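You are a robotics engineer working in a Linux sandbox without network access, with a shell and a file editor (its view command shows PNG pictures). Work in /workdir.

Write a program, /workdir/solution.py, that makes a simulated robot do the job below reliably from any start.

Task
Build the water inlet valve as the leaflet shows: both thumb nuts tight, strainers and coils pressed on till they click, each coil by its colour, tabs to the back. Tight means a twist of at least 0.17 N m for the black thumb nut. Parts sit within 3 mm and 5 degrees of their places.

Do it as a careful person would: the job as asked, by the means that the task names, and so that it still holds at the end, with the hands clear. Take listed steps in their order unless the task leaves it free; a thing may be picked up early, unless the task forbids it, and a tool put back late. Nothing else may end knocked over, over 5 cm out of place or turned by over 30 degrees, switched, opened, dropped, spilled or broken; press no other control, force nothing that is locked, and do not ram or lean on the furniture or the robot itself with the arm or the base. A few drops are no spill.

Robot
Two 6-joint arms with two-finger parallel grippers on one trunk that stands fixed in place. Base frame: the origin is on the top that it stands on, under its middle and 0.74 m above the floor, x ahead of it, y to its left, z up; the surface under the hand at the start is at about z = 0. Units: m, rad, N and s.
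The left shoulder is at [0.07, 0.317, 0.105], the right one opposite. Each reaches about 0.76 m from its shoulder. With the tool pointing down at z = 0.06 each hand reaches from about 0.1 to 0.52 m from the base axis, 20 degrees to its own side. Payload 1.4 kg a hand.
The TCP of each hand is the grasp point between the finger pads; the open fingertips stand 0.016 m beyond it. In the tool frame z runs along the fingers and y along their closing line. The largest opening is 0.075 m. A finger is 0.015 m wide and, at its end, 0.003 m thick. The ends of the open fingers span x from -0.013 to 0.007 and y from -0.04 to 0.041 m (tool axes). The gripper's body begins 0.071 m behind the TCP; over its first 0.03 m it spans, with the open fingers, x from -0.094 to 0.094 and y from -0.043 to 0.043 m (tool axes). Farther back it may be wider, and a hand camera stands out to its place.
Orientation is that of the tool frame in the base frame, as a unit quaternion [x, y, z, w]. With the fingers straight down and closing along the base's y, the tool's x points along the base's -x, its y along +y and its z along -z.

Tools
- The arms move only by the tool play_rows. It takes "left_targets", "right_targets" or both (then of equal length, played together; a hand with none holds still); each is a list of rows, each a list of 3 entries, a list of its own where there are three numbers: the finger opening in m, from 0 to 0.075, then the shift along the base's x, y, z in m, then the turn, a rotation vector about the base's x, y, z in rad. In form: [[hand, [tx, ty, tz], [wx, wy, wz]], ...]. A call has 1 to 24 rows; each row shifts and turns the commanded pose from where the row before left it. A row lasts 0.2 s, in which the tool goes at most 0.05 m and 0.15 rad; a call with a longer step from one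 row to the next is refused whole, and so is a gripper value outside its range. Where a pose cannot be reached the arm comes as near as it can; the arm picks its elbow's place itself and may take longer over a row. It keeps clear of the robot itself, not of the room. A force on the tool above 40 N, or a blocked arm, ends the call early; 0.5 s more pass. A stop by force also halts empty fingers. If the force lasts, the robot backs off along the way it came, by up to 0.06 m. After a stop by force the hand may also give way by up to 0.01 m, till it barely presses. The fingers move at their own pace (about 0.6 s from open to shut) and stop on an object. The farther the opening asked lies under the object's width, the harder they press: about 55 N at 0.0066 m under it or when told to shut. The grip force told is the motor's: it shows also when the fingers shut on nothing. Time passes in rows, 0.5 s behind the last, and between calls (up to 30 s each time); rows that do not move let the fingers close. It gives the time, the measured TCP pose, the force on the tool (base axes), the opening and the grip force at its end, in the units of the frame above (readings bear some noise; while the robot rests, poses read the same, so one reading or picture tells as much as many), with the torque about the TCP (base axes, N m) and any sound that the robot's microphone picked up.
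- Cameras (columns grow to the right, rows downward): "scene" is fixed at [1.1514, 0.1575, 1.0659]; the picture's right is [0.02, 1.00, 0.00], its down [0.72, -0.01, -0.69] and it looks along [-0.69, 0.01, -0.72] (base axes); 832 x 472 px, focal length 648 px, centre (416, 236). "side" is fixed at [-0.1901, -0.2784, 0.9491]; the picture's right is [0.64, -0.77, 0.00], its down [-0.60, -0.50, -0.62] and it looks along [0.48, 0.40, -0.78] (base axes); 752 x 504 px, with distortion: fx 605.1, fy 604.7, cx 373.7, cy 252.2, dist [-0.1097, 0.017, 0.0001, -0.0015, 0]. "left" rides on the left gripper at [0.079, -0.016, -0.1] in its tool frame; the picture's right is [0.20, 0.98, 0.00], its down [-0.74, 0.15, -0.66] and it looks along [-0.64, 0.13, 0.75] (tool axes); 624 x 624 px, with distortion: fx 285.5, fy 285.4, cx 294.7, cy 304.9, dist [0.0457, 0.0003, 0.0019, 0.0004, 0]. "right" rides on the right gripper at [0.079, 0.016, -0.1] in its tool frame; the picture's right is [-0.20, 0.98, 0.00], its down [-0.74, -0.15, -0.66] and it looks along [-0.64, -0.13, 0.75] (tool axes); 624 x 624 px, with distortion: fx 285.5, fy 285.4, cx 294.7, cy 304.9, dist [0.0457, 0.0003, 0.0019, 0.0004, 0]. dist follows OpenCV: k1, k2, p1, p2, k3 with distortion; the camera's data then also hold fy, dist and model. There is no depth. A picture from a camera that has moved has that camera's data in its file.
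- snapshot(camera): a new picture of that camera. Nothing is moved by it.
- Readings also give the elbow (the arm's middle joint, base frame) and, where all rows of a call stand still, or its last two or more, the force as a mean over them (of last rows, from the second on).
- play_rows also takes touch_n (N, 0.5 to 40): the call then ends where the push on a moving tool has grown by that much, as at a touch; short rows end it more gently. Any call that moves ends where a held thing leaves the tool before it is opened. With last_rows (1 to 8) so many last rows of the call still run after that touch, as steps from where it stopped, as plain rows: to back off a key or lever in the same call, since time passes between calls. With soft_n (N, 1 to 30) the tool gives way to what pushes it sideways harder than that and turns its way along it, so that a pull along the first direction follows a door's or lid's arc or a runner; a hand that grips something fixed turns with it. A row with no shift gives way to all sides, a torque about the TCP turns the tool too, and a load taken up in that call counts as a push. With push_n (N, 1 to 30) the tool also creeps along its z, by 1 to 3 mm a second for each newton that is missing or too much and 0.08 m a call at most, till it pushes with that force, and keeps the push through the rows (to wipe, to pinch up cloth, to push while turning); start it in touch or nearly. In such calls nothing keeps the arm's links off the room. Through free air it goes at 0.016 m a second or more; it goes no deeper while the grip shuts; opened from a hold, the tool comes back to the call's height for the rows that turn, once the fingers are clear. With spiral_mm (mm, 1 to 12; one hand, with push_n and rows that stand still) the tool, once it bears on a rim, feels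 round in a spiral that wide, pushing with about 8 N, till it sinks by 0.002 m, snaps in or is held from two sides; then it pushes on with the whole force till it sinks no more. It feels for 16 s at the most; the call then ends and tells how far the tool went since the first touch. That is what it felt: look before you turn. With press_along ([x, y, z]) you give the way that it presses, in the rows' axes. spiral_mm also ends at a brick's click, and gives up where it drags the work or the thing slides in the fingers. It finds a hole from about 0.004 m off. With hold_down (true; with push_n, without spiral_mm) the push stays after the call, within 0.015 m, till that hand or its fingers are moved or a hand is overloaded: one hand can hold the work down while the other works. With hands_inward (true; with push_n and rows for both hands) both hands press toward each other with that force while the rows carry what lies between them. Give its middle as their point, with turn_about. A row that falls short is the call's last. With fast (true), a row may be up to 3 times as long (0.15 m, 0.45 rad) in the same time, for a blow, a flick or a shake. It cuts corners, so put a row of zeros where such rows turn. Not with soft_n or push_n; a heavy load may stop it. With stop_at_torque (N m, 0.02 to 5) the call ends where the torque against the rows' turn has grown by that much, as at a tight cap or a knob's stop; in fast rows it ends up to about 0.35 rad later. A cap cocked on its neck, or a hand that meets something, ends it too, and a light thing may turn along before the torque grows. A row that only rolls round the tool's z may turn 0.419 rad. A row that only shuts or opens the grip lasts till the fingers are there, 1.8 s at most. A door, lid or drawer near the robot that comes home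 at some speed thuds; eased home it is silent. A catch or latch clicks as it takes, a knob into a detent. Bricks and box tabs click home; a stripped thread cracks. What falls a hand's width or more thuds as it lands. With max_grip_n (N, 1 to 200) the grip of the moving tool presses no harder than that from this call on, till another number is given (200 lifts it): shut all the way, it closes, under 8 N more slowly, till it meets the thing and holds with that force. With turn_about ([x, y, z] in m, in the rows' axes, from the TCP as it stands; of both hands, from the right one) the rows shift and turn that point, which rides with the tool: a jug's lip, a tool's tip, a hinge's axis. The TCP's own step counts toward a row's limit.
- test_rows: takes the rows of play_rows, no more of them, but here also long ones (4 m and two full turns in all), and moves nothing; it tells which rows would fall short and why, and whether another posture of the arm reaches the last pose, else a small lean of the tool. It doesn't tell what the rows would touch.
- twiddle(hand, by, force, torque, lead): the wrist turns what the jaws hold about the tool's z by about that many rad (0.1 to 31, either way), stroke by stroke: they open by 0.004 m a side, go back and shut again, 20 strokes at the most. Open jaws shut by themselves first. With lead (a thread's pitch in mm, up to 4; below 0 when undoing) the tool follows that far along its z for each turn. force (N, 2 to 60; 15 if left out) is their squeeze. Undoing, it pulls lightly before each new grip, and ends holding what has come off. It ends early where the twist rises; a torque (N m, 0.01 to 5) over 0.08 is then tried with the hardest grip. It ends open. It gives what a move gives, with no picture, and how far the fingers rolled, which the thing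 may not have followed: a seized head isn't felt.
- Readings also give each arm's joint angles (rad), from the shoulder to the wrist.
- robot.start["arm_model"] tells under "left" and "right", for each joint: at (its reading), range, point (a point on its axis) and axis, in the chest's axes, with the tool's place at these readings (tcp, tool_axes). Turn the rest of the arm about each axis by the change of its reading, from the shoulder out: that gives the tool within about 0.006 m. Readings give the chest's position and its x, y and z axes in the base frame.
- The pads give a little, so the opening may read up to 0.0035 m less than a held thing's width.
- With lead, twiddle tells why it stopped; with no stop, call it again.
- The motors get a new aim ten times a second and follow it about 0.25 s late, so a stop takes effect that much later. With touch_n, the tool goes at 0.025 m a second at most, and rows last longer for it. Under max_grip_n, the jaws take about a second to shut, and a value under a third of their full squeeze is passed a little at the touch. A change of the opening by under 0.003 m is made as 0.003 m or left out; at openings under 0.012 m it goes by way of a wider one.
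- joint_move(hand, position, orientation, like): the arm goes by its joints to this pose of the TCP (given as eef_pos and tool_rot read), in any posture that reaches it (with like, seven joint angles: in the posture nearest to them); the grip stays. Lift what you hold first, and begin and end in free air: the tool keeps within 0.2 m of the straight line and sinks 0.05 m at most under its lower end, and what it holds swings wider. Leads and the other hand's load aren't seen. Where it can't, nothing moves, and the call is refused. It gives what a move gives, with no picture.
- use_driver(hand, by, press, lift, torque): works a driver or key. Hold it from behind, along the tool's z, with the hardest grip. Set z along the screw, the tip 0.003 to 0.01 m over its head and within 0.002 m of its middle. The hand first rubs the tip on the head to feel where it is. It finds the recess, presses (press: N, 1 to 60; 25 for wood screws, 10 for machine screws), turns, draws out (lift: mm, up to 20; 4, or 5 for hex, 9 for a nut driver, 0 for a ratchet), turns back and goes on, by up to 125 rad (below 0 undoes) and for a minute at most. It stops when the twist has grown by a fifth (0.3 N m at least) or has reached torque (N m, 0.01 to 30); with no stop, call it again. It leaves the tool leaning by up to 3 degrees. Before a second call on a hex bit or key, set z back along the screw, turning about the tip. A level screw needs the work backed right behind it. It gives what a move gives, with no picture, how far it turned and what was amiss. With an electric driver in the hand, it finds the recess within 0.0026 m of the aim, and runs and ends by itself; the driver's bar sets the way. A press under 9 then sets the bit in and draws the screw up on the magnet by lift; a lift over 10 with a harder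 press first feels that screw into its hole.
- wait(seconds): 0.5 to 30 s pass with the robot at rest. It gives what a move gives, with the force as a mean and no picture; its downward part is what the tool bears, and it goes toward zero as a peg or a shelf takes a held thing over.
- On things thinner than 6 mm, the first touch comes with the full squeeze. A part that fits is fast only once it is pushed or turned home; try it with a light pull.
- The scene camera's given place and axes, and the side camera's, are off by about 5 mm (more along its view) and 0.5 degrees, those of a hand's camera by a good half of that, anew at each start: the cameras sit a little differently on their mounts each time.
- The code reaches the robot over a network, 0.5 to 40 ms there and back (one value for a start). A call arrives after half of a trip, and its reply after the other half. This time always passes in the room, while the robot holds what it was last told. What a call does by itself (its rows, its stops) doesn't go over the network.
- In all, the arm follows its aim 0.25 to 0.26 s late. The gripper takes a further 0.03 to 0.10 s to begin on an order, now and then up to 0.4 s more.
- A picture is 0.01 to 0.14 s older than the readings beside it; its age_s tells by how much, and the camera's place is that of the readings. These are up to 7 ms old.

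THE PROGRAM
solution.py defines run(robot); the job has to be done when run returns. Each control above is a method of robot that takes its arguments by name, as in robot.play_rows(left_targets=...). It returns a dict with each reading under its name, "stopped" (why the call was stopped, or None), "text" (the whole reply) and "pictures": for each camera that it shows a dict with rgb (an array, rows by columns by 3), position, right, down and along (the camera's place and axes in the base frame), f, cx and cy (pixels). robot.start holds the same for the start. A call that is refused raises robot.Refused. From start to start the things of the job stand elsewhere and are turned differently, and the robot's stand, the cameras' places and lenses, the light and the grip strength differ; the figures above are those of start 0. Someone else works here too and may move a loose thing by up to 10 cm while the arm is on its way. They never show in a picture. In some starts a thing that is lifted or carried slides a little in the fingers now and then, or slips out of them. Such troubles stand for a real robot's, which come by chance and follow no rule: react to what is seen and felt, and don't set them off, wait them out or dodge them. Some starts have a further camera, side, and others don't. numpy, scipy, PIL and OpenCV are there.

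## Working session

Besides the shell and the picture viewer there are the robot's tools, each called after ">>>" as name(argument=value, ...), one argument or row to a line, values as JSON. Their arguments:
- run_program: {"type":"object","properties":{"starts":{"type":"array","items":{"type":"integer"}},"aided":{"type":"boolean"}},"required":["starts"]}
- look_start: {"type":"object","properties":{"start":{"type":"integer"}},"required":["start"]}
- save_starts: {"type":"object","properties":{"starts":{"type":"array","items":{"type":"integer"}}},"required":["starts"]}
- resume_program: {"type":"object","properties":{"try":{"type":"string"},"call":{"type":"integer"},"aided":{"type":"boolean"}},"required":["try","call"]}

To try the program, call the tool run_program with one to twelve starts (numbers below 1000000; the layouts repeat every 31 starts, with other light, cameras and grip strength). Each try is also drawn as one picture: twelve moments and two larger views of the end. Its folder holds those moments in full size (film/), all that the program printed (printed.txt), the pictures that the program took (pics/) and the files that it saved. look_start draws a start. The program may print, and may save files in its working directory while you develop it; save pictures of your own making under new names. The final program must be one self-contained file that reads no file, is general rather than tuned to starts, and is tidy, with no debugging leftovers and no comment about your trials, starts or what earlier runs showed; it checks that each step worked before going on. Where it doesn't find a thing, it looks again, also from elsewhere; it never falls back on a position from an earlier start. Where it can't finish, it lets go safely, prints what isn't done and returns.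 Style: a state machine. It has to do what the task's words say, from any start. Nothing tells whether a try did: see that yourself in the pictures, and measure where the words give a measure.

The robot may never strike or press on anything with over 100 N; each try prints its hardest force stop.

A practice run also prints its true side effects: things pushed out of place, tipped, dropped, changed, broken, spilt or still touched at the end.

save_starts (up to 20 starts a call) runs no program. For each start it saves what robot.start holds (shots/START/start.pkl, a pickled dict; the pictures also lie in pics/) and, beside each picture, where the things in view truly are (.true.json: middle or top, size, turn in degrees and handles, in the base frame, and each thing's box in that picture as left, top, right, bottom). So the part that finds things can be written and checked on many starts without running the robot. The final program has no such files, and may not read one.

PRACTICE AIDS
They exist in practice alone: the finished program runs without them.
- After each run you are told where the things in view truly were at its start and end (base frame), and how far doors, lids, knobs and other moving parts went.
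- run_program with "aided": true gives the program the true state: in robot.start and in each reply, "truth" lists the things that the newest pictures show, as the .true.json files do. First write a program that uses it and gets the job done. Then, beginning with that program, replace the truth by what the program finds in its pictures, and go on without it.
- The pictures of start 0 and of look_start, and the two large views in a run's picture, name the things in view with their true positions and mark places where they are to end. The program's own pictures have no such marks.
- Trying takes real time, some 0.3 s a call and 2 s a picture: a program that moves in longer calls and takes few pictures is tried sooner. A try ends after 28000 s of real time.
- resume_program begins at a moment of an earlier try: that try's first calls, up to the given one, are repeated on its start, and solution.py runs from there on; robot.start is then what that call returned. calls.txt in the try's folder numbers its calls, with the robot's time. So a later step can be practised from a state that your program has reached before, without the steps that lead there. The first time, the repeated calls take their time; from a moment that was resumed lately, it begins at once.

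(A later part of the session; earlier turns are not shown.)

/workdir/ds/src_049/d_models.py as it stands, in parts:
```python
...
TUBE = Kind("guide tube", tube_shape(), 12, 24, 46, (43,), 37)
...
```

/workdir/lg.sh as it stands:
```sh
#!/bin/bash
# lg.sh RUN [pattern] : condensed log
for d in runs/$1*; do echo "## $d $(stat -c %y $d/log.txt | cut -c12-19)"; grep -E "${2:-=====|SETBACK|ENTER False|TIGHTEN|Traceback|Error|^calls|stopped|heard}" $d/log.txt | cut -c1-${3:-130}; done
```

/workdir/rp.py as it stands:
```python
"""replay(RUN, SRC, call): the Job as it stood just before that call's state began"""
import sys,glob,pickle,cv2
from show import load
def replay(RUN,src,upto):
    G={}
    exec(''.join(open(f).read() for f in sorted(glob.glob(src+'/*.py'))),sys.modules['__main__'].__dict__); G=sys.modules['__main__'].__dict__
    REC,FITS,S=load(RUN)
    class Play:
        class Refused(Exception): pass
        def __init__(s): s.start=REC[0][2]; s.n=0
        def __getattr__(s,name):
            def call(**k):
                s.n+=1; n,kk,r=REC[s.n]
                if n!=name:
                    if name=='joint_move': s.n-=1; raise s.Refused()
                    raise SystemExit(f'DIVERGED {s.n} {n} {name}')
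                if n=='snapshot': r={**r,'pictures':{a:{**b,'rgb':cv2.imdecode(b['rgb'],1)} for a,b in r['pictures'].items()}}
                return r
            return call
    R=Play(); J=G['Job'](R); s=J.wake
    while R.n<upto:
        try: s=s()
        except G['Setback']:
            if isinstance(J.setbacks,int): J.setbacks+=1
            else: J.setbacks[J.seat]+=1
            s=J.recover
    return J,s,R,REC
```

```bash
cd /workdir && ls exp; cat dev.py; ./lg.sh 046_start424 '=====|SETBACK|INSEAT|PARTS' 160 | tail -32; ./lg.sh 047_start424 '=====|SETBACK|INSEAT|PARTS' 160 | head
```

```text
along.py
arm.py
base.py
e1.py
e2.py
e3.py
e4.py
e5.py
e6.py
kin.py
vis.py
# ---- development harness
import pickle, time, traceback
np.set_printoptions(precision=2,suppress=True,linewidth=200)
import sys,os,resource; T0=time.time()
class Stream:
    f=open('rec00.pkl','wb'); k=0
    def append(s,x):
        if s.f.tell()>30e6: s.k+=1; s.f=open(f'rec{s.k:02d}.pkl','wb')
        pickle.dump(x,s.f); s.f.flush()
REC=Stream(); OUT=open('log.txt','w'); NPIC=[0]
def log(*a): print(*a,file=OUT,flush=True)
class Rec:
    def __init__(s,r): s.r=r; s.start=r.start; s.Refused=r.Refused; s.n=0; s.t=0; s.truth=r.start.get('truth',[]); REC.append(('start',{},r.start))
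    def __getattr__(s,name):
        def call(**k):
            s.n+=1; rep=getattr(s.r,name)(**k); s.t=rep.get('t',s.t); c=dict(rep)
            if name=='snapshot':
                NPIC[0]+=1; s.truth=rep.get('truth',[]); c['pictures']={a:{**b,'rgb':cv2.imencode('.png',b['rgb'])[1]} for a,b in rep['pictures'].items()}
            elif name!='test_rows':
                extra=[l for l in rep['text'].split('\n') if not any(l.startswith(p) for p in('t:','left_','right_','chest','left joints allow','right joints allow','truth'))]
                if extra or rep['stopped']: log(f'   [{s.n} t={s.t}] {name}',{a:b for a,b in k.items() if 'targets' not in a},rep['stopped'],extra)
            REC.append((name,k,c)); return rep
        return call
_fit=fit; FITS=[]; QUIET=[0]
def fit(view,shape,guess,spread,*a,**k):
    f=_fit(view,shape,guess,spread,*a,**k); d=difference(f.pose,guess)
    if QUIET[0]: return f
    name=next((k.name for k in KINDS if k.shape is shape),'fallen' if isinstance(shape,Tipped) else 'screened' if isinstance(shape,Screened) else 'valve' if len(shape.points)>300 else 'other')
    log(f'   fit#{NPIC[0]} {name} q={f.quality:.2f} n={f.count} at',f.pose[:3,3]*1e3,f'tilt {tilt_of(f.pose)/DEG:.1f} moved',d[:3]*1e3,d[3:]/DEG)
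    FITS.append((NPIC[0],name,shape.outline(view,f.pose)[1].astype(np.float32),f.quality)); return f
_settle=Arm.settle
def settle(s,goal,*a,**k):
    n=s.robot.n; e0=difference(goal,s.pose()); ok=_settle(s,goal,*a,**k); e=difference(goal,s.pose())
    log(f'   settle {ok} calls={s.robot.n-n} from',e0[:3]*1e3,e0[3:]/DEG,'to',e[:3]*1e3,e[3:]/DEG); return ok
Arm.settle=settle
def finish(robot):
    REC.append(('fits',{},FITS)); log('calls',robot.n,'pictures',NPIC[0],'t',robot.t,'cpu',time.process_time(),'wall',time.time()-T0,'MB',resource.getrusage(0).ru_maxrss//1024)
NAMES={'black thumb nut':'thumb nut'}
def rel(R,b,name,at):
    v=[a for a in R.truth if a['name']=='valve body']
    if v: R.W=standing(v[0]['centre'][:2]+[0],v[0]['yaw']*DEG)
    if 'W' not in R.__dict__: return
    for a in R.truth:
        p=apply(inv(R.W),a['centre'])
        if NAMES.get(a['name'],a['name'])==name and apart(p,at)<.022: log('   truth',a['name'],p*1e3,'yaw',round(a['yaw']-yaw_of(R.W)/DEG),'tilt',a.get('tilt'))
def trace(cls,name,after=None):
    f=getattr(cls,name)
    def g(s,*a,**k):
        try: r=f(s,*a,**k)
        except Exception as e:
            if not hasattr(e,'told'): e.told=1; log(f'SETBACK in {name}: {e} [call {RR[0].n} pic {NPIC[0]}]','' if isinstance(e,Setback) else traceback.format_exc())
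            raise
        if after: after(s,r,*a)
        return r
    g.__name__=name; setattr(cls,name,g)
RR=[None]
def _chosen(j,r):
    if j.hand: g=j.hand.grasp; log('=====',j.seat,'call',RR[0].n,'t',RR[0].t,'wall',round(time.time()-T0),g.arm.side,'part',j.part.position*1e3,f'heading {g.heading/DEG:.0f} lean {g.lean} cost {g.cost:.2f}','place',None if j.place is None else (j.place[:2,3]*1e3,round(yaw_of(j.place)/DEG)))
def _radial(h,v): o=h.arm.outward(h.foot()[:3,3]); return np.array([o,np.cross(UP,o),UP])@v
trace(Job,'choose',_chosen)
for n_ in('pick','hand_over','insert','press','press_on_top','screw','release','recover','survey','calibrate'): trace(Job,n_)
trace(Hand,'drag',lambda h,r,p:log(' DRAGGED',p.position*1e3,'to',h.arm.pose()[:3,3]*1e3))
for n_ in('drag','check','inspect','search','put_aside','give_up','withdraw'): trace(Job,n_)
def _in_seat(b,*a):
    QUIET[0]+=1
    try: T=_is(b,*a)
    finally: QUIET[0]-=1
    d=None if T is None else difference(T,a[0].pose())
    log(' INSEAT',NPIC[0],*([None] if d is None else [d[:3]*1e3,d[3:]/DEG])); rel(RR[0],b,a[0].kind.name,a[0].position); return T
_is=Bench.in_seat; Bench.in_seat=_in_seat
def _look(h,view,fresh=False):
    old=h.held; QUIET[0]+=1
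    try: _lh(h,view,fresh)
    finally: QUIET[0]-=1
    if h.held is not old: d=difference(h.held,old); log(' HELD' if fresh else ' SLID',NPIC[0],h.held[:3,3]*1e3,'by',d[:3]*1e3,d[3:]/DEG)
    FITS.append((NPIC[0],'held',h.kind.shape.outline(copy_unhidden(view),view.tool@h.held)[1].astype(np.float32),0))
def copy_unhidden(v): v=copy(v); v.hidden=v.hidden*0; return v
_lh=Hand.look_in_hand; Hand.look_in_hand=_look
def _rim(h,p):
    old=h.held; _lr(h,p); log(' RIM',(h.held-old)[:3,3]*1e3)
_lr=Hand.learn_from_rim; Hand.learn_from_rim=_rim
trace(Hand,'take',lambda h,r,*a:log(' TAKEN gap',h.arm.gap,'held',h.held[:3,3]*1e3,'tilt %.1f'%(tilt_of(h.foot())/DEG)))
trace(Hand,'align',lambda h,m,*a:log(' ALIGNED',_radial(h,(h.foot()-m)[:3,3])*1e3,difference(h.foot(),m)[3:]/DEG,'call',RR[0].n))
def _entered(h,r,m,p):
    log(' ENTER',r,_radial(h,(h.foot()-m)[:3,3])*1e3,'F',h.arm.force)
    if r and BIAS:
        QUIET[0]+=1
        v=h.bench.picture(h.arm); v.hide(h.kind.shape.hulls(),h.foot()); V=h.bench.lock_valve(v,h.bench.valve); QUIET[0]-=1
        if V is not None:
            e=(h.foot()-V@p)[:3,3]; u=(h.foot()-v.camera)[:3,3]; u/=np.linalg.norm(u); uh=u[:2]/np.hypot(*u[:2])
            log(' BIAS',h.kind.name.split()[-1],'%.2f %.2f %.2f'%(e[:2]@uh*1e3,(uh[0]*e[1]-uh[1]*e[0])*1e3,np.hypot(*u[:2])))
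BIAS=False
trace(Hand,'enter',_entered)
trace(Hand,'lower',lambda h,r,*a:log(' LOWER short %.1f'%(r*1e3),'F',h.arm.force))
trace(Hand,'bear',lambda h,r,F,*a:log(' BEAR',F,r,'z %.1f'%((h.arm.pose() if h.held is None else h.foot())[2,3]*1e3),'F',h.arm.force))
trace(Hand,'swing_limit',lambda h,r,*a:log(' LIMIT %.2f'%r))
trace(Hand,'regrip',lambda h,r,*a:log(' REGRIP',h.arm.gap,'z %.1f'%((h.arm.pose()[2,3]-TIP)*1e3)))
trace(Hand,'tighten',lambda h,r,ax,*a:log(' TIGHTEN',r,'swing %.2f'%h.swing(ax)))
trace(Bench,'calibrate_joints',lambda b,r,a,*k:log('CALIBRATED',a.side,a.offset/DEG,a.stand[:3,3]*1e3,r[:3,3]*1e3))
trace(Bench,'survey',lambda b,r,*a:log('SURVEYED',NPIC[0],len(r)))
def quiet(name):
    f=globals()[name]
    def g(*a,**k):
        QUIET[0]+=1
        try: r=f(*a,**k)
        finally: QUIET[0]-=1
        if name=='find_parts': log('PARTS',[(p.kind.name,np.round(p.position*1e3).tolist(),round(yaw_of(p.pose)/DEG)) for p in r])
        if name=='with_fallen': log('FALLEN',[(p.kind.name,round(tilt_of(p.kind.shape.lie)/DEG),np.round(p.position*1e3).tolist(),round(yaw_of(p.pose)/DEG)) for p in r if p.kind.fallen],'TRUE',[(t['name'],t['tilt'],t['centre']) for t in RR[0].truth if t['name']==a[3]])
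        if name=='find_trays': log('TRAYS',[(np.round(T[:2,3]*1e3).tolist(),round(yaw_of(T)/DEG)) for T in r])
        return r
    globals()[name]=g
for n_ in('find_parts','find_trays','with_fallen'): quiet(n_)
trace(Bench,'refind_valve',lambda b,r:log('REFOUND',b.valve[:2,3]*1e3,yaw_of(b.valve)/DEG))
def run(robot):
    R=RR[0]=Rec(robot)
    try: experiment(R) if 'experiment' in globals() else Job(R).run()
    except Exception: log(traceback.format_exc()); print(traceback.format_exc()[-300:])
    finish(R)
Job.PATIENCE=5

## runs/046_start424 03:48:35
PARTS [('diaphragm', [109.0, 471.0, 3.0], 0), ('strainer', [394.0, 412.0, 2.0], 0), ('diaphragm', [254.0, 399.0, 5.0], 0), ('thumb nut', [427.0, -113.0, 3.0], 0
===== diaphragm at -46 mm call 125 t 203.0 wall 263 left part [109.41 471.02   3.27] heading 60 lean 0 cost 0.02 place None
 INSEAT 35 [-0.64  0.2   1.  ] [-0.29  0.63 -0.  ]
===== diaphragm at +0 mm call 159 t 243.7 wall 318 left part [253.83 399.37   4.79] heading 15 lean 0 cost 0.01 place None
 INSEAT 43 [-0.36  0.01  0.66] [-0.21  0.36  0.  ]
===== diaphragm at +46 mm call 208 t 300.6 wall 392 left part [253.06 469.46   4.91] heading 30 lean 0 cost 0.01 place None
 INSEAT 49 [-0.47 -0.43  0.45] [-0.12  0.5   0.  ]
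===== guide tube at -46 mm call 239 t 341.2 wall 443 left part [324.2  400.27   3.44] heading 15 lean 0 cost 0.00 place None
 INSEAT 58 [-0.6   0.44  0.23] [-0.21  0.3  -0.  ]
===== guide tube at +0 mm call 281 t 390.5 wall 512 left part [324.3  468.44   2.94] heading 30 lean 0 cost 0.01 place None
 INSEAT 64 [-0.89  0.16  0.19] [ 0.04  0.57 -0.  ]
===== guide tube at +46 mm call 310 t 428.7 wall 564 left part [323.59 538.63   3.41] heading 30 lean 0 cost 0.01 place None
 INSEAT 73 [-0.57 -0.41 -0.79] [ 0.05  0.72 -0.  ]
===== clamp plate at +0 mm call 356 t 484.8 wall 644 right part [358.95 -93.76  14.75] heading 0 lean 0 cost 0.12 place (array([150.,   6.]), 90)
===== clamp plate at +0 mm call 382 t 522.9 wall 691 left part [149.67   5.49   5.72] heading 180 lean 0 cost 0.03 place None
SETBACK in align: the clamp plate has swung in the fingers [call 531 pic 92] 
SETBACK in align: the clamp plate has swung in the fingers [call 536 pic 94] 
===== clamp plate at +0 mm call 569 t 725.6 wall 1034 left part [149.96   2.36   0.92] heading 180 lean 0 cost 0.02 place None
SETBACK in insert: the clamp plate at +0 mm does not go in [call 1520 pic 153] 
SETBACK in insert: the clamp plate at +0 mm does not go in [call 2560 pic 210] 
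===== clamp plate at +0 mm call 2581 t 2837.7 wall 4673 left part [149.93   0.77   1.06] heading 180 lean 0 cost 0.03 place None
SETBACK in align: the clamp plate has swung in the fingers [call 2638 pic 219] 
SETBACK in align: the clamp plate has swung in the fingers [call 2643 pic 221] 
## runs/047_start424 04:07:04
===== clamp plate at +0 mm call 389 t 531.2 wall 430 left part [158.59  67.95  -0.71] heading 180 lean 0 cost 0.04 place None
SETBACK in insert: the clamp plate slipped out of the fingers [call 410 pic 4] 
 INSEAT 5 [-0.06 -1.14 -1.5 ] [-1.13 -0.47 -0.59]
```

```bash
cd /workdir && cat > exp/doubt.py <<'E'
_restore=restore
def restore(R):
    J,s=_restore(R); J.doubtful=[x for x in J.bench.seats if x.kind is TUBE]; return J,s
E
time STEPS=4 python mkres.py 046_start424 560 exp/doubt.py; cp -r src ds/src_050
```

```text
resume at call 566 state choose
real	0m0.271s
user	0m0.214s
sys	0m0.084s
```

>>> resume_program(
  try="046_start424",
  call=566,
  aided=true,
)

```text
start 424: the program ran to its end; ended at 1187 s after 323 calls; force stops 0; side effects: none; picture: runs/050_start424/film.png
truly, at the start (base frame, m): valve body middle [0.3, 0.211, 0.033], turned 3.0 degrees; diaphragm middle [0.111, 0.463, 0.007], turned -74.0 degrees; guide tube middle [0.326, 0.53, 0.027], turned -90.0 degrees; diaphragm middle [0.256, 0.46, 0.011], turned -90.0 degrees; guide tube middle [0.326, 0.46, 0.027], turned -90.0 degrees; diaphragm middle [0.256, 0.39, 0.011], turned -90.0 degrees; guide tube middle [0.326, 0.39, 0.027], turned -90.0 degrees; clamp plate middle [0.354, -0.1, 0.018], turned -90.0 degrees; black thumb nut middle [0.421, -0.04, 0.011], turned -90.0 degrees; strainer middle [0.396, 0.475, 0.013], turned -90.0 degrees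; black thumb nut middle [0.421, -0.12, 0.011], turned -90.0 degrees; strainer middle [0.396, 0.405, 0.013], turned -90.0 degrees; red coil middle [0.239, -0.093, 0.019], turned -24.0 degrees; white coil middle [0.26, -0.172, 0.019], turned -90.0 degrees; blue coil middle [0.26, -0.028, 0.019], turned -90.0 degrees; coil tray middle [0.334, -0.1, 0.008], turned -90.0 degrees
truly, at the end (base frame, m): valve body middle [0.3, 0.211, 0.033], turned 3.0 degrees; diaphragm middle [0.254, 0.222, 0.04], turned 145.0 degrees; guide tube middle [0.344, 0.227, 0.06], turned 154.0 degrees; guide tube middle [0.299, 0.225, 0.06], turned 154.0 degrees; guide tube middle [0.253, 0.222, 0.06], turned 129.0 degrees; clamp plate middle [0.299, 0.225, 0.053], turned 3.0 degrees; black thumb nut middle [0.421, -0.04, 0.011], turned -90.0 degrees; strainer middle [0.396, 0.475, 0.013], turned -90.0 degrees; black thumb nut middle [0.421, -0.12, 0.011], turned -90.0 degrees; strainer middle [0.396, 0.405, 0.013], turned -90.0 degrees; red coil middle [0.239, -0.093, 0.019], turned -24.0 degrees; white coil middle [0.259, -0.172, 0.019], turned -90.0 degrees; blue coil middle [0.259, -0.028, 0.019], turned -90.0 degrees; seal tray middle [0.334, 0.46, 0.007], turned -90.0 degrees; valve leaflet middle [0.591, 0.238, 0.133], turned -92.0 degrees; coil tray middle [0.334, -0.1, 0.008], turned -90.0 degrees
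Not done: thumb nut at -88 mm, thumb nut at +88 mm, strainer at -23 mm, strainer at +23 mm, red coil at -46 mm, white coil at +0 mm, blue coil at +46 mm.
```

```bash
cd /workdir; ./lg.sh 050_start424 '=====|SETBACK|INSEAT|PARTS|truth|ENTER' 160 | tail -32
```

```text
## runs/050_start424 05:20:13
 INSEAT 1 [-0.97 -0.42 -0.65] [-0.22 -0.35  0.  ]
   truth guide tube [44.78 13.68 60.  ] yaw 151 tilt 0
 INSEAT 2 [0.91 0.05 0.02] [-0.01  0.65  0.  ]
   truth guide tube [ 0.73 13.98 60.  ] yaw 150 tilt 0
 INSEAT 3 None
 INSEAT 4 None
PARTS [('thumb nut', [423.0, -33.0, 3.0], 0), ('clamp plate', [150.0, 49.0, 1.0], 90), ('blue coil', [259.0, -22.0, 5.0], -89), ('strainer', [395.0, 413.0, 3.0]
===== guide tube at -46 mm call 697 t 909.9 wall 219 left part [273.42 106.27   1.46] heading 180 lean 0.23 cost 11.18 place (array([138.08, 483.33]), -30)
PARTS []
===== guide tube at -46 mm call 734 t 998.0 wall 286 left part [159.37 476.13   2.69] heading 180 lean 0.46 cost 8.90 place (array([139.82, 482.33]), -30)
PARTS [('guide tube', [113.0, 489.0, 2.0], 0)]
===== guide tube at -46 mm call 769 t 1047.7 wall 341 left part [113.3  489.13   1.57] heading 75 lean 0 cost 0.02 place None
 ENTER False [ 3.09 -0.57  6.77] F [ 0.3  0.6 -0.3]
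 ENTER True [-0.92  0.21 -5.63] F [-2.   1.3  0.8]
 INSEAT 54 [-0.74  0.58  0.36] [-0.16  0.45 -0.  ]
   truth guide tube [-47.31  14.5   60.  ] yaw 126 tilt 0
===== clamp plate at +0 mm call 834 t 1118.5 wall 445 left part [150.41  49.47   0.68] heading 180 lean 0 cost 0.03 place None
 ENTER True [ 0.12 -0.41 -7.27] F [-2.1  0.3 -1.1]
 ENTER True [-0.33 -0.32 -7.25] F [-3.1  0.5 -0.7]
 INSEAT 63 [ 0.21 -0.33 -1.36] [ 0.01 -0.1   0.06]
   truth clamp plate [-0.27 14.03 53.  ] yaw 0 tilt 0
```

```bash
cd /workdir && cat src/a_geometry.py src/b_arm.py
```

```text
"""Builds the water inlet valve: diaphragms, guide tubes, clamp plate, nuts, strainers, coils.

Things are found in the hand cameras' pictures by fitting outline models.  The arm nearer to the
valve builds; the other one hands over what lies beyond its reach by setting it down between them.
Lengths are metres, except in the shape models, which are written in millimetres.
"""
from collections import Counter
from copy import copy
from dataclasses import dataclass, field, replace
from functools import lru_cache
from itertools import islice, product

import cv2
import numpy as np
from scipy.optimize import least_squares
from scipy.spatial.transform import Rotation

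MM = 1e-3
DEG = np.pi / 180
UP = np.array([0.0, 0.0, 1.0])


class Setback(Exception):
    """A step did not work; the job goes back to looking at how things stand."""


# ---------------------------------------------------------------------------------- geometry

def rot(vector):
    return cv2.Rodrigues(np.array(vector, float))[0]


def rotvec(matrix):
    return Rotation.from_matrix(matrix).as_rotvec()


def pose(rotation=None, position=(0, 0, 0)):
    T = np.eye(4)
    T[:3, 3] = position
    if rotation is not None:
        T[:3, :3] = rotation
    return T


def standing(position, yaw=0.0):
    """The pose of an upright thing."""
    return pose(rot(UP * yaw), position)


def inv(T):
    return pose(T[:3, :3].T, -T[:3, :3].T @ T[:3, 3])


def apply(T, points):
    return np.asarray(points) @ T[:3, :3].T + T[:3, 3]


def stepped(T, x):
    """T after a turn x[:3] and a shift x[3:], both in its own axes."""
    return T @ pose(rot(x[:3]), x[3:])


def shifted(T, shift):
    return pose(T[:3, :3], T[:3, 3] + shift)


def difference(goal, T):
    """The shift and the turn from T to goal, in the axes that both are given in."""
    return np.r_[goal[:3, 3] - T[:3, 3], rotvec(goal[:3, :3] @ T[:3, :3].T)]


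def yaw_of(T):
    return np.arctan2(T[1, 0] - T[0, 1], T[0, 0] + T[1, 1])


def heading_of(tool):
    return np.arctan2(-tool[0, 1], tool[1, 1])


def tilt_of(T):
    return np.arccos(np.clip(T[2, 2], -1, 1))


def wrap(angle):
    return (angle + np.pi) % (2 * np.pi) - np.pi


def apart(a, b):
    """The distance between two points as seen from above."""
    return float(np.hypot(a[0] - b[0], a[1] - b[1]))


def pointing_down(heading, lean=0.0):
    """Tool axes with the camera looking toward heading and the fingertips leaning that way."""
    return rot(UP * heading) @ rot([0, -lean, 0]) @ np.diag([-1.0, 1.0, -1.0])


# -------------------------------------------------------------------------------------- arms

class Chain:
    """Kinematics of one arm, from the robot's own description of it."""

    JOINTS = [0, 1, 3, 4, 5, 6]
    MASSES = (1.5, 1.0, 0.5, 1.0)  # upper arm, forearm, wrist, gripper

    def __init__(self, start, side):
        model = start["arm_model"][side]
        chest = UP * start["chest position"][2]
        self.rest = np.array(model["at"])[self.JOINTS]
        self.low, self.high = np.array(model["range"])[self.JOINTS].T
        self.points = np.array(model["point"])[self.JOINTS] + chest
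        self.axes = np.array(model["axis"])[self.JOINTS]
        self.axes /= np.linalg.norm(self.axes, axis=1)[:, None]
        tool_axes = Rotation.from_matrix(np.transpose(model["tool_axes"])).as_matrix()
        self.tool = pose(tool_axes, model["tcp"] + chest)

    def frames(self, q):
        """The tool's pose, the joints' axes and a point on each of them."""
        R, t, axes, points = np.eye(3), np.zeros(3), [], []
        for axis, point, angle in zip(self.axes, self.points, q - self.rest):
            axes.append(R @ axis)
            points.append(R @ point + t)
            R = R @ rot(axis * angle)
            t = points[-1] - R @ point
        return pose(R, t) @ self.tool, np.array(axes), np.array(points)

    def pose(self, q):
        return self.frames(q)[0]

    def jacobian(self, q):
        T, axes, points = self.frames(q)
        return T, np.vstack([np.cross(axes, T[:3, 3] - points).T, axes.T])

    def gravity(self, q):
        """The torque of the arm's own weight about each joint."""
        T, axes, p = self.frames(q)
        centres = np.array([p[1] + p[2], p[2] + p[3], 2 * p[4], p[5] + T[:3, 3]]) / 2
        carried = np.array([1, 2, 3, 5]) >= np.arange(6)[:, None]
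        levers = ((centres - p[:, None]) * (carried * self.MASSES)[..., None]).sum(1)
        return (axes * np.cross(levers, -9.81 * UP)).sum(1)

    def solve(self, goal, q):
        """The joint angles near q that reach goal, whatever their limits; None if there are none."""
        weight = np.array([1, 1, 1, 0.2, 0.2, 0.2])
        for _ in range(30):
            T, J = self.jacobian(q)
            error, J = weight * difference(goal, T), weight[:, None] * J
            if np.linalg.norm(error) < 2e-5:
                return q
            change = np.linalg.solve(J.T @ J + 1e-5 * np.eye(6), J.T @ error)
            q = q + change * min(1.0, 0.5 / np.abs(change).max())
        return None

    def margin(self, q):
        return min((q - self.low).min(), (self.high - q).min())


class Arm:
    """One arm: its calibration, its readings and the joint angles that it was last told."""

    STIFFNESS = np.array([80.0, 80.0, 80.0, 10.0, 10.0, 10.0])   # N m per rad
    FRICTION = np.array([0.4, 0.95, 0.95, 0.7, 0.75, 0.6]) * DEG  # how far a joint trails its aim
    PLAY = np.array([0.2, 0.0, 0.0, 0.0, 0.08, 0.08]) * DEG       # gear play, to either side
    FLEX = np.array([0.0, 0.07, 0.07, 0.22, 0.1, 0.0]) * DEG      # unread bending per N m

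    def __init__(self, robot, side):
        self.robot, self.side = robot, side
        self.chain = Chain(robot.start, side)
        self.offset = np.zeros(6)
        self.stand = np.eye(4)
        self.mount = self.fingers_mount = np.eye(4)
        self.kick = 1.25 * np.tile(self.FRICTION, (2, 1))
        self.link, self.clicks = None, 0
        self.read(robot.start)
        self.aim = self.q
        self.opening = min(self.gap, 0.075)

    # Readings and calibration.

    def read(self, reply):
        """Takes the readings from a reply; the tool's pose refines the coarser joint angles."""
        value = lambda name: np.array(reply[f"{self.side}_{name}"], float)
        self.gap, self.force, self.torque = float(value("finger_gap")), value("wrist_force"), value("ft_torque")
        self.clicks += any(line.startswith("heard") and ("snap" in line or "click" in line)
                           for line in reply.get("text", "").splitlines())
        self.read_pose = pose(Rotation.from_quat(value("tool_rot")).as_matrix(), value("eef_pos"))
        q = value("joint angles")[Chain.JOINTS]
        T, J = self.chain.jacobian(q)
        weight = np.array([10, 10, 10, 1, 1, 1])
        self.q = q + np.linalg.lstsq(np.vstack([weight[:, None] * J, np.eye(6)]),
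                                     np.r_[weight * difference(self.read_pose, T), np.zeros(6)],
                                     rcond=None)[0]
        link = self.q if self.link is None else self.link
        self.link = np.clip(link, self.q - self.PLAY, self.q + self.PLAY)

    def bend(self, q):
        return self.offset + self.FLEX * self.chain.gravity(q)

    def pose(self, q=None):
        """Where the tool truly is, now or at the readings q."""
        q = self.link if q is None else q
        return self.stand @ self.chain.pose(q + self.bend(q))

    @property
    def base(self):
        return apply(self.stand, self.chain.points[0]) * [1, 1, 0]

    def azimuth(self, point):
        return np.arctan2(point[1] - self.base[1], point[0] - self.base[0])

    def outward(self, point):
        return rot(UP * self.azimuth(point))[:, 0]

    def joints_for(self, goal, near=None):
        """The readings at which the tool truly has this pose, or None."""
        if near is None:
            azimuth = self.azimuth(goal[:3, 3])
            first, last = np.sign(self.chain.axes[[0, 5], 2])
            near = np.array([first * azimuth, 0.44, 1.27, 1.3, 1.57, last * wrap(heading_of(goal) - azimuth)])
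        q = self.chain.solve(inv(self.stand) @ goal, near)
        return None if q is None else q - self.bend(q)

    def reaching(self, goal, near=None):
        """Like joints_for, but the tool leans outward as far as the wrist's limit demands."""
        axis = np.cross(self.outward(goal[:3, 3]), UP)
        for _ in range(16):
            near = self.joints_for(goal, near)
            excess = 0.15 if near is None else near[3] - self.chain.high[3] + 0.07
            if excess < 0.01:
                return near
            if near is not None:
                wrist = self.chain.frames(near)[1][3]
                axis = wrist * np.sign(wrist @ axis)
            goal = pose(rot(axis * 0.7 * excess) @ goal[:3, :3], goal[:3, 3])
        raise Setback("a pose is out of the arm's reach")

    # Paths: lists of joint angles, one for each row.

    def leg(self, a, b, floor=None, pace=1.0):
        """From a to b with a soft start and stop: straight, or round the base and above floor."""
        start, end = self.pose(a), self.pose(b)
        middle = self.pose((a + b) / 2)
        halves = np.array([difference(middle, start), difference(end, middle)])
        length, turn = (np.linalg.norm(halves[:, k:k + 3], axis=1).sum() for k in (0, 3))
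        if length < 0.5 * MM and turn < 0.2 * DEG:
            return [b]
        count = int(np.ceil(max(length / 0.04, turn / 0.125) / pace)) + 2
        speed = np.minimum(np.minimum(np.arange(count), np.arange(count)[::-1]) * 0.35 + 0.3, 1)
        path = []
        for share in np.cumsum(speed)[:-1] / speed.sum():
            q = a + (b - a) * share
            T = self.pose(q)
            if floor is None:
                T[:3, 3] = start[:3, 3] + (end[:3, 3] - start[:3, 3]) * share
            else:
                T[2, 3] = max(T[2, 3], floor)
            path.append(self.reaching(T, q))
        return path + [b]

    def above(self, q, height):
        """The posture over q at that height, or farther out if q is close to the base."""
        T = self.pose(q)
        outward = self.outward(T[:3, 3]) * 2 * max(0.0, 0.15 - apart(T[:3, 3], self.base))
        return self.reaching(shifted(T, outward + UP * max(0.0, height - T[2, 3])), q)

    def route(self, a, b, height):
        """From a up to height, across, and down to b."""
        over_a, over_b = self.above(a, height), self.above(b, height)
        return self.leg(a, over_a) + self.leg(over_a, over_b, height) + self.leg(over_b, b)

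    def rows(self, path, opening):
        """The rows that lead along a path; steps too long for one row are split."""
        rows, last = [], self.chain.pose(self.aim)
        for q in path:
            T = self.chain.pose(q)
            step, last = difference(T, last), T
            count = int(max(np.linalg.norm(step[:3]) / 0.049, np.linalg.norm(step[3:]) / 0.148)) + 1
            rows += [[opening, (step[:3] / count).tolist(), (step[3:] / count).tolist()]] * count
        return rows

    def allows(self, path, opening):
        """Whether the robot would follow the path without meeting its limits or itself."""
        sparse = path[::-(len(path) // 24 + 1)][::-1]
        poses = [self.chain.pose(q) for q in [self.aim] + sparse]
        steps = [difference(b, a) for a, b in zip(poses, poses[1:])]
        rows = [[opening, step[:3].tolist(), step[3:].tolist()] for step in steps]
        return "fall short" not in self.robot.test_rows(**{self.side + "_targets": rows})["text"]

    # Motion.

    def play(self, path, **options):
        """Plays a path and tells whether all of it was played."""
        rows = self.rows(path, self.opening)
        for first in range(0, len(rows), 24):
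            reply = self.robot.play_rows(**{self.side + "_targets": rows[first:first + 24]}, **options)
            self.read(reply)
            if reply["stopped"] or "out of reach" in reply["text"]:
                self.aim = self.q
                return False
        self.aim = path[-1]
        return True

    def anchor(self):
        """Makes the arm's aim known again by telling it to go where it is; needs free air."""
        q, T = self.q, self.chain.pose(self.q)
        try:
            self.read(self.robot.joint_move(hand=self.side, position=T[:3, 3].tolist(),
                                            orientation=Rotation.from_matrix(T[:3, :3]).as_quat().tolist(),
                                            like=np.insert(q, 2, 0.0).tolist()))
            self.aim = q
        except self.robot.Refused:
            pass

    def follow(self, path, still=0):
        """Plays a path with each joint's aim ahead of it by its friction, and ends at rest."""
        led, lead, last = [], np.zeros(6), self.q
        for q in path:
            lead = np.clip(lead + 8 * (q - last), -self.FRICTION, self.FRICTION)
            led.append(np.clip(q + 0.85 * lead, self.chain.low + 0.005, self.chain.high - 0.005))
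            last = q
        return self.play(led + [led[-1]] + [path[-1]] * (1 + still))

    def line(self, goal, pace=0.5, still=0):
        return self.follow(self.leg(self.q, self.reaching(goal, self.q), pace=pace), still)

    def rise(self, height, pace=0.5):
        return self.line(shifted(self.pose(), UP * height), pace, still=2)

    def nudge(self, change):
        """Moves joints by fractions of a degree, with a short kick over their friction."""
        way, joints = (change > 0).astype(int), np.arange(6)
        start = self.q
        kicked = start + np.sign(change) * self.kick[way, joints] + 1.1 * change
        if not self.play([kicked, kicked, start + change]):
            return False
        missing = np.abs(change) - np.sign(change) * (self.q - start)
        learnt = self.kick[way, joints] + np.where(change, np.clip(0.6 * missing, -0.2 * DEG, 0.2 * DEG), 0)
        self.kick[way, joints] = np.clip(learnt, 0.4 * self.FRICTION, 2.5 * self.FRICTION)
        return True

    def settle(self, goal, across=0.8 * MM, upward=0.8 * MM, turn=1.0 * DEG, yaw=None, tries=14):
        """Brings the tool to goal within the tolerances; the wrist takes up the last errors."""
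        yaw = yaw or turn
        for _ in range(tries):
            error = difference(goal, self.pose())
            J = self.chain.jacobian(self.link + self.offset)[1]
            size = error / [across, across, upward, turn, turn, yaw]
            if max(np.hypot(*size[:2]), abs(size[2]), np.hypot(*size[3:5]), abs(size[5])) < 1:
                return True
            full = np.linalg.solve(J, error)
            moving = np.abs(full) > 0.4 * turn
            moving[1] |= abs(size[2]) > 0.8 or moving[2]
            moving[3:5] = True
            moving[5] |= abs(size[5]) > 0.8 or moving[0]
            weight = 1 / np.array([across, across, upward, 2 * turn, 2 * turn, yaw])
            change = np.zeros(6)
            change[moving] = np.linalg.lstsq(weight[:, None] * J[:, moving], weight * error, rcond=None)[0]
            change[np.linalg.norm(weight[:, None] * J * change, axis=0) < 0.45] = 0
            change += np.where(change, np.sign(change) * self.PLAY + self.link - self.q, 0)
            if not change.any() or not self.nudge(change):
                break
        return False

    def bearing(self, q, force):
        """The aim at which the tool, held at the readings q, presses down with force beyond its friction."""
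        lever = self.chain.jacobian(q + self.offset)[1][2]
        return q - lever * force / self.STIFFNESS - 0.85 * self.FRICTION * np.sign(lever) * [0, 1, 1, 0, 0, 0]

    def grip(self, opening, **options):
        self.opening = float(np.clip(opening, 0.0, 0.075))
        return self.play([self.aim], **options)
```

```bash
cd /workdir && cat src/c_vision.py
```

```text
# ------------------------------------------------------------------------ pictures and outlines

class View:
    """A picture, its lens, where the camera stood and which pixels the gripper hides."""

    def __init__(self, picture):
        self.rgb = np.asarray(picture["rgb"])
        self.focal = np.array([picture["f"], picture.get("fy", picture["f"])])
        self.centre = np.array([picture["cx"], picture["cy"]]) - 0.5
        self.dist = np.array(picture.get("dist", np.zeros(5)), float)
        axes = np.transpose([picture["right"], picture["down"], picture["along"]])
        self.camera = pose(Rotation.from_matrix(axes).as_matrix(), picture["position"])
        self.hidden = np.zeros(self.rgb.shape[:2], np.uint8)

    @property
    def tint(self):
        """The picture's colour cast, as it shows on the grey gripper at its foot."""
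        rows, columns = self.hidden.shape
        grey = self.rgb[-rows // 5:-rows // 25, columns // 3:-columns // 3].mean((0, 1)) + 1
        return grey / grey.mean()

    def project(self, points):
        p = apply(inv(self.camera), points)
        x, y = (np.clip(p[..., k] / np.maximum(p[..., 2], 1e-3), -1.8, 1.8) for k in (0, 1))
        k1, k2, p1, p2, k3 = self.dist
        r = x * x + y * y
        gain = 1 + r * (k1 + r * (k2 + r * k3))
        return np.stack([x * gain + 2 * p1 * x * y + p2 * (r + 2 * x * x),
                         y * gain + p1 * (r + 2 * y * y) + 2 * p2 * x * y], -1) * self.focal + self.centre

    def ray(self, pixel):
        """The direction in which a pixel looks."""
        lens = np.array([[self.focal[0], 0, self.centre[0]], [0, self.focal[1], self.centre[1]], [0, 0, 1]])
        flat = np.r_[cv2.undistortPoints(np.array(pixel, float).reshape(1, 1, 2), lens, self.dist).ravel(), 1]
        return self.camera[:3, :3] @ flat / np.linalg.norm(flat)

    def at_height(self, pixel, height):
        """The point at that height which a pixel shows."""
        ray = self.ray(pixel)
        return self.camera[:3, 3] + ray * (height - self.camera[2, 3]) / min(ray[2], -1e-3)

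    def sees(self, pixels):
        rows, columns = self.hidden.shape
        x, y = np.rint(pixels[..., 0]).astype(int), np.rint(pixels[..., 1]).astype(int)
        inside = (x >= 3) & (x < columns - 3) & (y >= 3) & (y < rows - 3)
        return inside & (self.hidden[np.clip(y, 0, rows - 1), np.clip(x, 0, columns - 1)] == 0)

    def sample(self, pixels):
        pixels = pixels.astype(np.float32)
        return cv2.remap(smoothed(self), pixels[..., 0], pixels[..., 1], cv2.INTER_CUBIC,
                         borderMode=cv2.BORDER_REPLICATE)

    def hide(self, hulls, T):
        """Marks the pixels behind convex bodies, given by their corners in the frame T."""
        for corners in hulls:
            outline = cv2.convexHull(np.rint(self.project(apply(T, corners))).astype(np.int32))
            cv2.fillConvexPoly(self.hidden, outline, 1)
            cv2.polylines(self.hidden, [outline], True, 1, 5)


@lru_cache(maxsize=2)
def smoothed(view):
    return cv2.GaussianBlur(view.rgb.astype(np.float32), (0, 0), 0.7)


class Shape:
    """A thing's sharp edges, and the upright cylinders and boxes that it consists of."""

    def __init__(self):
        self.points, self.tangents = np.zeros((0, 3)), np.zeros((0, 3))
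        self.cylinders, self.boxes, self.walls = [], [], []

    def edge(self, points, tangents):
        self.points = np.vstack([self.points, points * MM])
        self.tangents = np.vstack([self.tangents, tangents])

    def circle(self, x, y, z, radius):
        count = int(10 + 1.8 * radius)
        angle = (np.arange(count) + 0.5) * 2 * np.pi / count
        cos, sin = np.cos(angle), np.sin(angle)
        self.edge(np.c_[x + radius * cos, y + radius * sin, z + 0 * cos], np.c_[-sin, cos, 0 * cos])

    def line(self, a, b, count):
        step = np.subtract(b, a).astype(float)
        self.edge(a + np.outer(np.arange(1, count + 1) / (count + 1), step),
                  np.tile(step / np.linalg.norm(step), (count, 1)))

    def rectangle(self, x0, x1, y0, y1, z, spacing=7):
        corners = [(x0, y0, z), (x1, y0, z), (x1, y1, z), (x0, y1, z), (x0, y0, z)]
        for a, b in zip(corners, corners[1:]):
            self.line(a, b, int(apart(a, b) / spacing) + 1)

    def cylinder(self, x, y, z0, z1, radius, bore=0.0, wall=0):
        """A solid; wall is the number of points on each of its two upright outlines."""
        self.cylinders.append(np.array([x, y, z0, z1, radius, bore]) * MM)
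        if wall:
            self.walls.append((self.cylinders[-1], wall))

    def box(self, x0, x1, y0, y1, z0, z1):
        self.boxes.append(np.array([[x0, y0, z0], [x1, y1, z1]]) * MM)

    def joined(self, other, position, edges=True):
        """This shape with another that stands, unturned, at position; without edges it is only in the way."""
        shape, shift = copy(self), np.r_[position, position[2], 0, 0]
        shape.cylinders = self.cylinders + [cylinder + shift for cylinder in other.cylinders]
        shape.boxes = self.boxes + [box + position for box in other.boxes]
        if edges:
            shape.points = np.vstack([self.points, other.points + position])
            shape.tangents = np.vstack([self.tangents, other.tangents])
            shape.walls = self.walls + [(cylinder + shift, count) for cylinder, count in other.walls]
        return shape

    def squashed(self, direction, share):
        """The same shape with its edges drawn in along a direction."""
        shape = copy(self)
        shape.points = self.points - share * np.outer(self.points @ direction, direction)
        return shape

    def hulls(self):
        """The corners of each solid."""
        angle = np.arange(16) * np.pi / 8
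        hulls = [np.vstack([np.c_[x + r * np.cos(angle), y + r * np.sin(angle), z + 0 * angle] for z in (z0, z1)])
                 for x, y, z0, z1, r, _ in self.cylinders]
        return hulls + [np.array(np.meshgrid(*box.T)).reshape(3, -1).T for box in self.boxes]

    def distance(self, points):
        """From each point to the nearest solid; negative inside."""
        excesses = [np.maximum(low - points, points - high) for low, high in self.boxes]
        for x, y, z0, z1, radius, bore in self.cylinders:
            r = np.hypot(points[:, 0] - x, points[:, 1] - y)
            excesses.append(np.c_[np.maximum(r - radius, bore - r if bore else -1),
                                  np.maximum(z0 - points[:, 2], points[:, 2] - z1)])
        return np.min([np.linalg.norm(np.maximum(e, 0), axis=1) + np.minimum(e.max(1), 0) for e in excesses], 0)

    def hides(self, points, eye, skin=0.2 * MM):
        """Which points a solid hides from the eye."""
        way = eye - points
        way[np.abs(way) < 1e-9] = 1e-9
        level = (way[:, :2] ** 2).sum(1)
        hidden = np.zeros(len(points), bool)
        for x, y, z0, z1, radius, bore in self.cylinders:
            ends = (np.array([[z0 + skin], [z1 - skin]]) - points[:, 2]) / way[:, 2]
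            enter, leave = np.maximum(ends.min(0), 0), np.minimum(ends.max(0), 1)
            off = points[:, :2] - [x, y]
            nearest = np.clip(-(off * way[:, :2]).sum(1) / level, enter, leave)
            r = np.linalg.norm(off + np.array([nearest, enter, leave])[..., None] * way[:, :2], axis=2)
            hidden |= (leave > enter) & (r[0] < radius - skin) & (r[1:].max(0) > bore + skin)
        for low, high in self.boxes:
            ends = np.array([low + skin - points, high - skin - points]) / way
            hidden |= np.maximum(ends.min(0).max(1), 0) < np.minimum(ends.max(0).min(1), 1)
        return hidden

    def outline(self, view, T):
        """The edge points that the view shows: in the shape's frame, as pixels, and their normals."""
        eye = apply(inv(T), view.camera[:3, 3])
        points, tangents = [self.points], [self.tangents]
        for (x, y, z0, z1, radius, _), count in self.walls:
            toward = np.arctan2(eye[1] - y, eye[0] - x)
            spread = np.arccos(min(1.0, radius / apart(eye, (x, y))))
            z = np.linspace(z0, z1, count + 2)[1:-1]
            for angle in (toward - spread, toward + spread):
                points.append(np.c_[x + radius * np.cos(angle) + 0 * z, y + radius * np.sin(angle) + 0 * z, z])
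                tangents.append(np.tile(UP, (count, 1)))
        points, tangents = np.vstack(points), np.vstack(tangents)
        pixels = view.project(apply(T, points))
        along = view.project(apply(T, points + 1e-4 * tangents)) - pixels
        along /= np.linalg.norm(along, axis=1)[:, None] + 1e-12
        shown = view.sees(pixels) & ~self.hides(points, eye)
        return points[shown], pixels[shown], np.c_[-along[:, 1], along[:, 0]][shown]


@dataclass
class Tipped:
    """A shape that has fallen over; lie is its pose in an upright frame on the table."""
    shape: Shape
    lie: np.ndarray

    def hulls(self):
        return [apply(self.lie, corners) for corners in self.shape.hulls()]

    def distance(self, points):
        return self.shape.distance(apply(inv(self.lie), points))

    def hides(self, points, eye):
        return self.shape.hides(apply(inv(self.lie), points), apply(inv(self.lie), eye))

    def outline(self, view, T):
        """Thinned out where circles are seen edge on, lest any straight edge should match them."""
        points, pixels, normals = self.shape.outline(view, T @ self.lie)
        kept = np.unique(np.rint(pixels / 3) @ [1, 1000], return_index=True)[1]
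        return apply(self.lie, points[kept]), pixels[kept], normals[kept]


@dataclass
class Screened:
    """A shape with another in the way of the view; beside is that one's pose, counted from this one's foot."""
    shape: Shape
    screen: Shape
    beside: np.ndarray

    def outline(self, view, T):
        points, pixels, normals = self.shape.outline(view, T)
        frame = inv(shifted(self.beside, T[:3, 3]))
        shown = ~self.screen.hides(apply(frame @ T, points), apply(frame, view.camera[:3, 3]))
        return points[shown], pixels[shown], normals[shown]


def edge_profiles(view, pixels, normals, reach):
    """Offsets along the normals, in half pixels, with the step of colour at each of them."""
    offsets = np.arange(-reach - 1, reach + 1.01, 0.5)
    grid = pixels[:, None] + offsets[:, None] * normals[:, None]
    along = np.c_[normals[:, 1], -normals[:, 0]][:, None]
    colours = (view.sample(grid) + view.sample(grid + along) + view.sample(grid - along)) / 3
    return offsets[1:-1], colours[:, 2:] - colours[:, :-2]


def nearest_edges(view, pixels, normals, width):
    """How far along its normal each pixel's edge lies, and how distinct that edge is (0 to 1)."""
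    offsets, steps = edge_profiles(view, pixels, normals, int(2.5 * width + 1))
    slope = np.linalg.norm(steps, axis=2) / np.sqrt(3)
    inner = slope[:, 1:-1]
    peaks = (inner >= slope[:, :-2]) & (inner > slope[:, 2:])
    merit = np.where(peaks, inner / (inner + 6) * np.exp(-0.5 * (offsets[1:-1] / width) ** 2), 0)
    index, best = np.arange(len(slope)), merit.argmax(1)
    a, b, c = (slope[index, best + k] for k in range(3))
    offset = offsets[best + 1] + 0.5 * np.clip(0.5 * (a - c) / np.minimum(a - 2 * b + c, -1e-6), -0.5, 0.5)
    return offset, np.where(merit[index, best] > 0, b * b / (b * b + 25), 0)


@dataclass
class Fit:
    pose: np.ndarray
    quality: float  # the share of the outline that lies on edges
    count: int      # outline points in view


def best_of(fits):
    return max(fits, key=lambda found: found.quality)


def fit(view, shape, guess, spread, pivot=(0, 0, 0), widths=(3, 2, 1.5, 1, 1), start=None):
    """Moves a shape onto the picture's edges.

    spread holds the doubts about guess: three turns about pivot and three shifts, in its own axes.
    """
    place = lambda x: stepped(guess @ pose(None, pivot), x) @ pose(None, np.negative(pivot))
    x = np.zeros(6) if start is None else start
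    prior = np.asarray(spread, float) ** -2
    for width in widths:
        points, pixels, normals = shape.outline(view, place(x))
        if len(points) < 12:
            return Fit(guess, 0.0, len(points))
        offset, weight = nearest_edges(view, pixels, normals, width)
        J = np.stack([((view.project(apply(place(x + 1e-5 * e), points)) - pixels) * normals).sum(1) / 1e-5
                      for e in np.eye(6)], 1)
        change = np.zeros(6)
        for _ in range(4):
            w = 3 * weight / (1 + ((offset - J @ change) / (0.4 * width)) ** 2)
            change = np.linalg.solve(J.T @ (J * w[:, None]) + np.diag(prior), J.T @ (w * offset) - prior * x)
        x = x + change
    return Fit(place(x), float((weight * (np.abs(offset - J @ change) < 0.8)).mean()), len(points))


def matches(view, shape, T):
    """How many points of the outline lie on edges; where two circles coincide, they count once."""
    found = fit(view, Tipped(shape, np.eye(4)), T, [1e-5] * 6, widths=(1,))
    return found.count * found.quality


def edge_maps(image, blur):
    """Eight pictures that tell how clear an edge across each of eight directions is."""
    gx, gy = cv2.Sobel(image, -1, 1, 0) / 8, cv2.Sobel(image, -1, 0, 1) / 8
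    mean = np.full((1, 3), 1 / 3, np.float32)
    xx, xy, yy = (cv2.transform(product, mean) for product in (gx * gx, gx * gy, gy * gy))
    scale = (np.sqrt(xx + yy) + 4) ** 2
    maps = []
    for angle in np.arange(8, dtype=np.float32) * np.float32(np.pi / 8):
        cos, sin = np.cos(angle), np.sin(angle)
        share = np.maximum(cos * cos * xx + 2 * cos * sin * xy + sin * sin * yy, 0) / scale
        maps.append(cv2.GaussianBlur(share * np.sqrt(share), (0, 0), blur))
    return maps


def direction_bins(normals):
    return np.rint(np.arctan2(normals[:, 1], normals[:, 0]) * 8 / np.pi).astype(int) % 8


@lru_cache(maxsize=1)
def padded_edge_maps(view):
    return [np.pad(edges * (view.hidden == 0), 80) for edges in edge_maps(smoothed(view), 1.5)]


def best_shift(view, pixels, normals, reach):
    """The shift of an outline, up to reach pixels, that lays it best on edges, and its score."""
    maps, total = padded_edge_maps(view), np.zeros((2 * reach + 1, 2 * reach + 1), np.float32)
    for (x, y), k in zip(np.rint(pixels).astype(int) + 80 - reach, direction_bins(normals)):
        total += maps[k][y:y + 2 * reach + 1, x:x + 2 * reach + 1]
    y, x = np.unravel_index(total.argmax(), total.shape)
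    return np.array([x, y]) - reach, total.max() / (len(pixels) + 10)


def snap(view, shape, guesses, reach):
    """The guess, shifted level, whose outline lies best on edges."""
    best, best_score = guesses[0], 0.0
    for guess in guesses:
        points, pixels, normals = shape.outline(view, guess)
        if len(points) < 12:
            continue
        shift, score = best_shift(view, pixels, normals, reach)
        if score > best_score:
            middle = apply(guess, points.mean(0))
            moved = view.at_height(view.project(middle) + shift, middle[2]) - middle
            best, best_score = shifted(guess, moved), score
    return best
```

```bash
cd /workdir && for d in runs/*; do n=${d##*start}; if [ $((n%31)) -eq 2 ]; then echo "$d $(wc -l < $d/calls.txt) $(tail -n 2 $d/printed.txt | cut -c1-200 | tr '\n' '|')"; fi; done; ls -la e*.py x*.py | head -30; df -h . | tail -1
```

```text
runs/004_start2 88 left 10 [ 0.0058  0.013  -0.0183  0.0359  0.0124 -0.038 ] [1.8, -4.1, 1.7]|left 11 [-0.0052 -0.0248  0.0242 -0.0831 -0.0115 -0.0386] [-2.2, 4.8, -2.3]|
runs/023_start33 1113 Setback: the valve is not where it was.|Not done: thumb nut at -88 mm, thumb nut at +88 mm, strainer at -23 mm, strainer at +23 mm, red coil at -46 mm, white coil at +0 mm, blue coil at +46 mm.|
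runs/030_start2 473 Refused: the rows must be a list of 1 to 24 entries||
runs/031_start2 585 ValueError: matmul: Input operand 1 does not have enough dimensions (has 0, gufunc core with signature (n?,k),(k,m?)->(n?,m?) requires 1)||
runs/034_start2 1541 
runs/036_start312 1301 Setback: the red coil slipped out of the fingers.|Not done: red coil at -46 mm, white coil at +0 mm, blue coil at +46 mm.|
runs/037_start2 193 
runs/037_start33 167 
runs/041_start374 1099 The red coil is jammed on the rim of its tray.|Not done: red coil at -46 mm, white coil at +0 mm, blue coil at +46 mm.|
-rw-r--r-- 1 agent agent 4479 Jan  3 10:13 e1.py
-rw-r--r-- 1 agent agent 5223 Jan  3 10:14 e2.py
-rw-r--r-- 1 agent agent  650 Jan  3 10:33 e3.py
-rw-r--r-- 1 agent agent  433 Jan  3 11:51 e4.py
-rw-r--r-- 1 agent agent 3695 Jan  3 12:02 e5.py
-rw-r--r-- 1 agent agent 1416 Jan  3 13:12 e6.py
-rw-r--r-- 1 agent agent 1370 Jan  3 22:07 e7.py
-rw-r--r-- 1 agent agent  180 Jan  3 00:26 ed.py
-rw-r--r-- 1 agent agent 5552 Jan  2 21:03 x1.py
-rw-r--r-- 1 agent agent  514 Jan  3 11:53 x10.py
-rw-r--r-- 1 agent agent   56 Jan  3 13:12 x11.py
-rw-r--r-- 1 agent agent 1805 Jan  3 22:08 x12.py
-rw-r--r-- 1 agent agent 1385 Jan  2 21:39 x2.py
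-rw-r--r-- 1 agent agent 1698 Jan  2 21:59 x3.py
-rw-r--r-- 1 agent agent 1088 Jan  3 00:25 x4.py
-rw-r--r-- 1 agent agent  828 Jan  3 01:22 x5.py
-rw-r--r-- 1 agent agent 1890 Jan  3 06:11 x6.py
-rw-r--r-- 1 agent agent 3014 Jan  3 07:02 x7.py
-rw-r--r-- 1 agent agent 3327 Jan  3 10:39 x8.py
-rw-r--r-- 1 agent agent  941 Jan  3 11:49 x9.py
/dev/vda        252G   20G   62G  24% /
```

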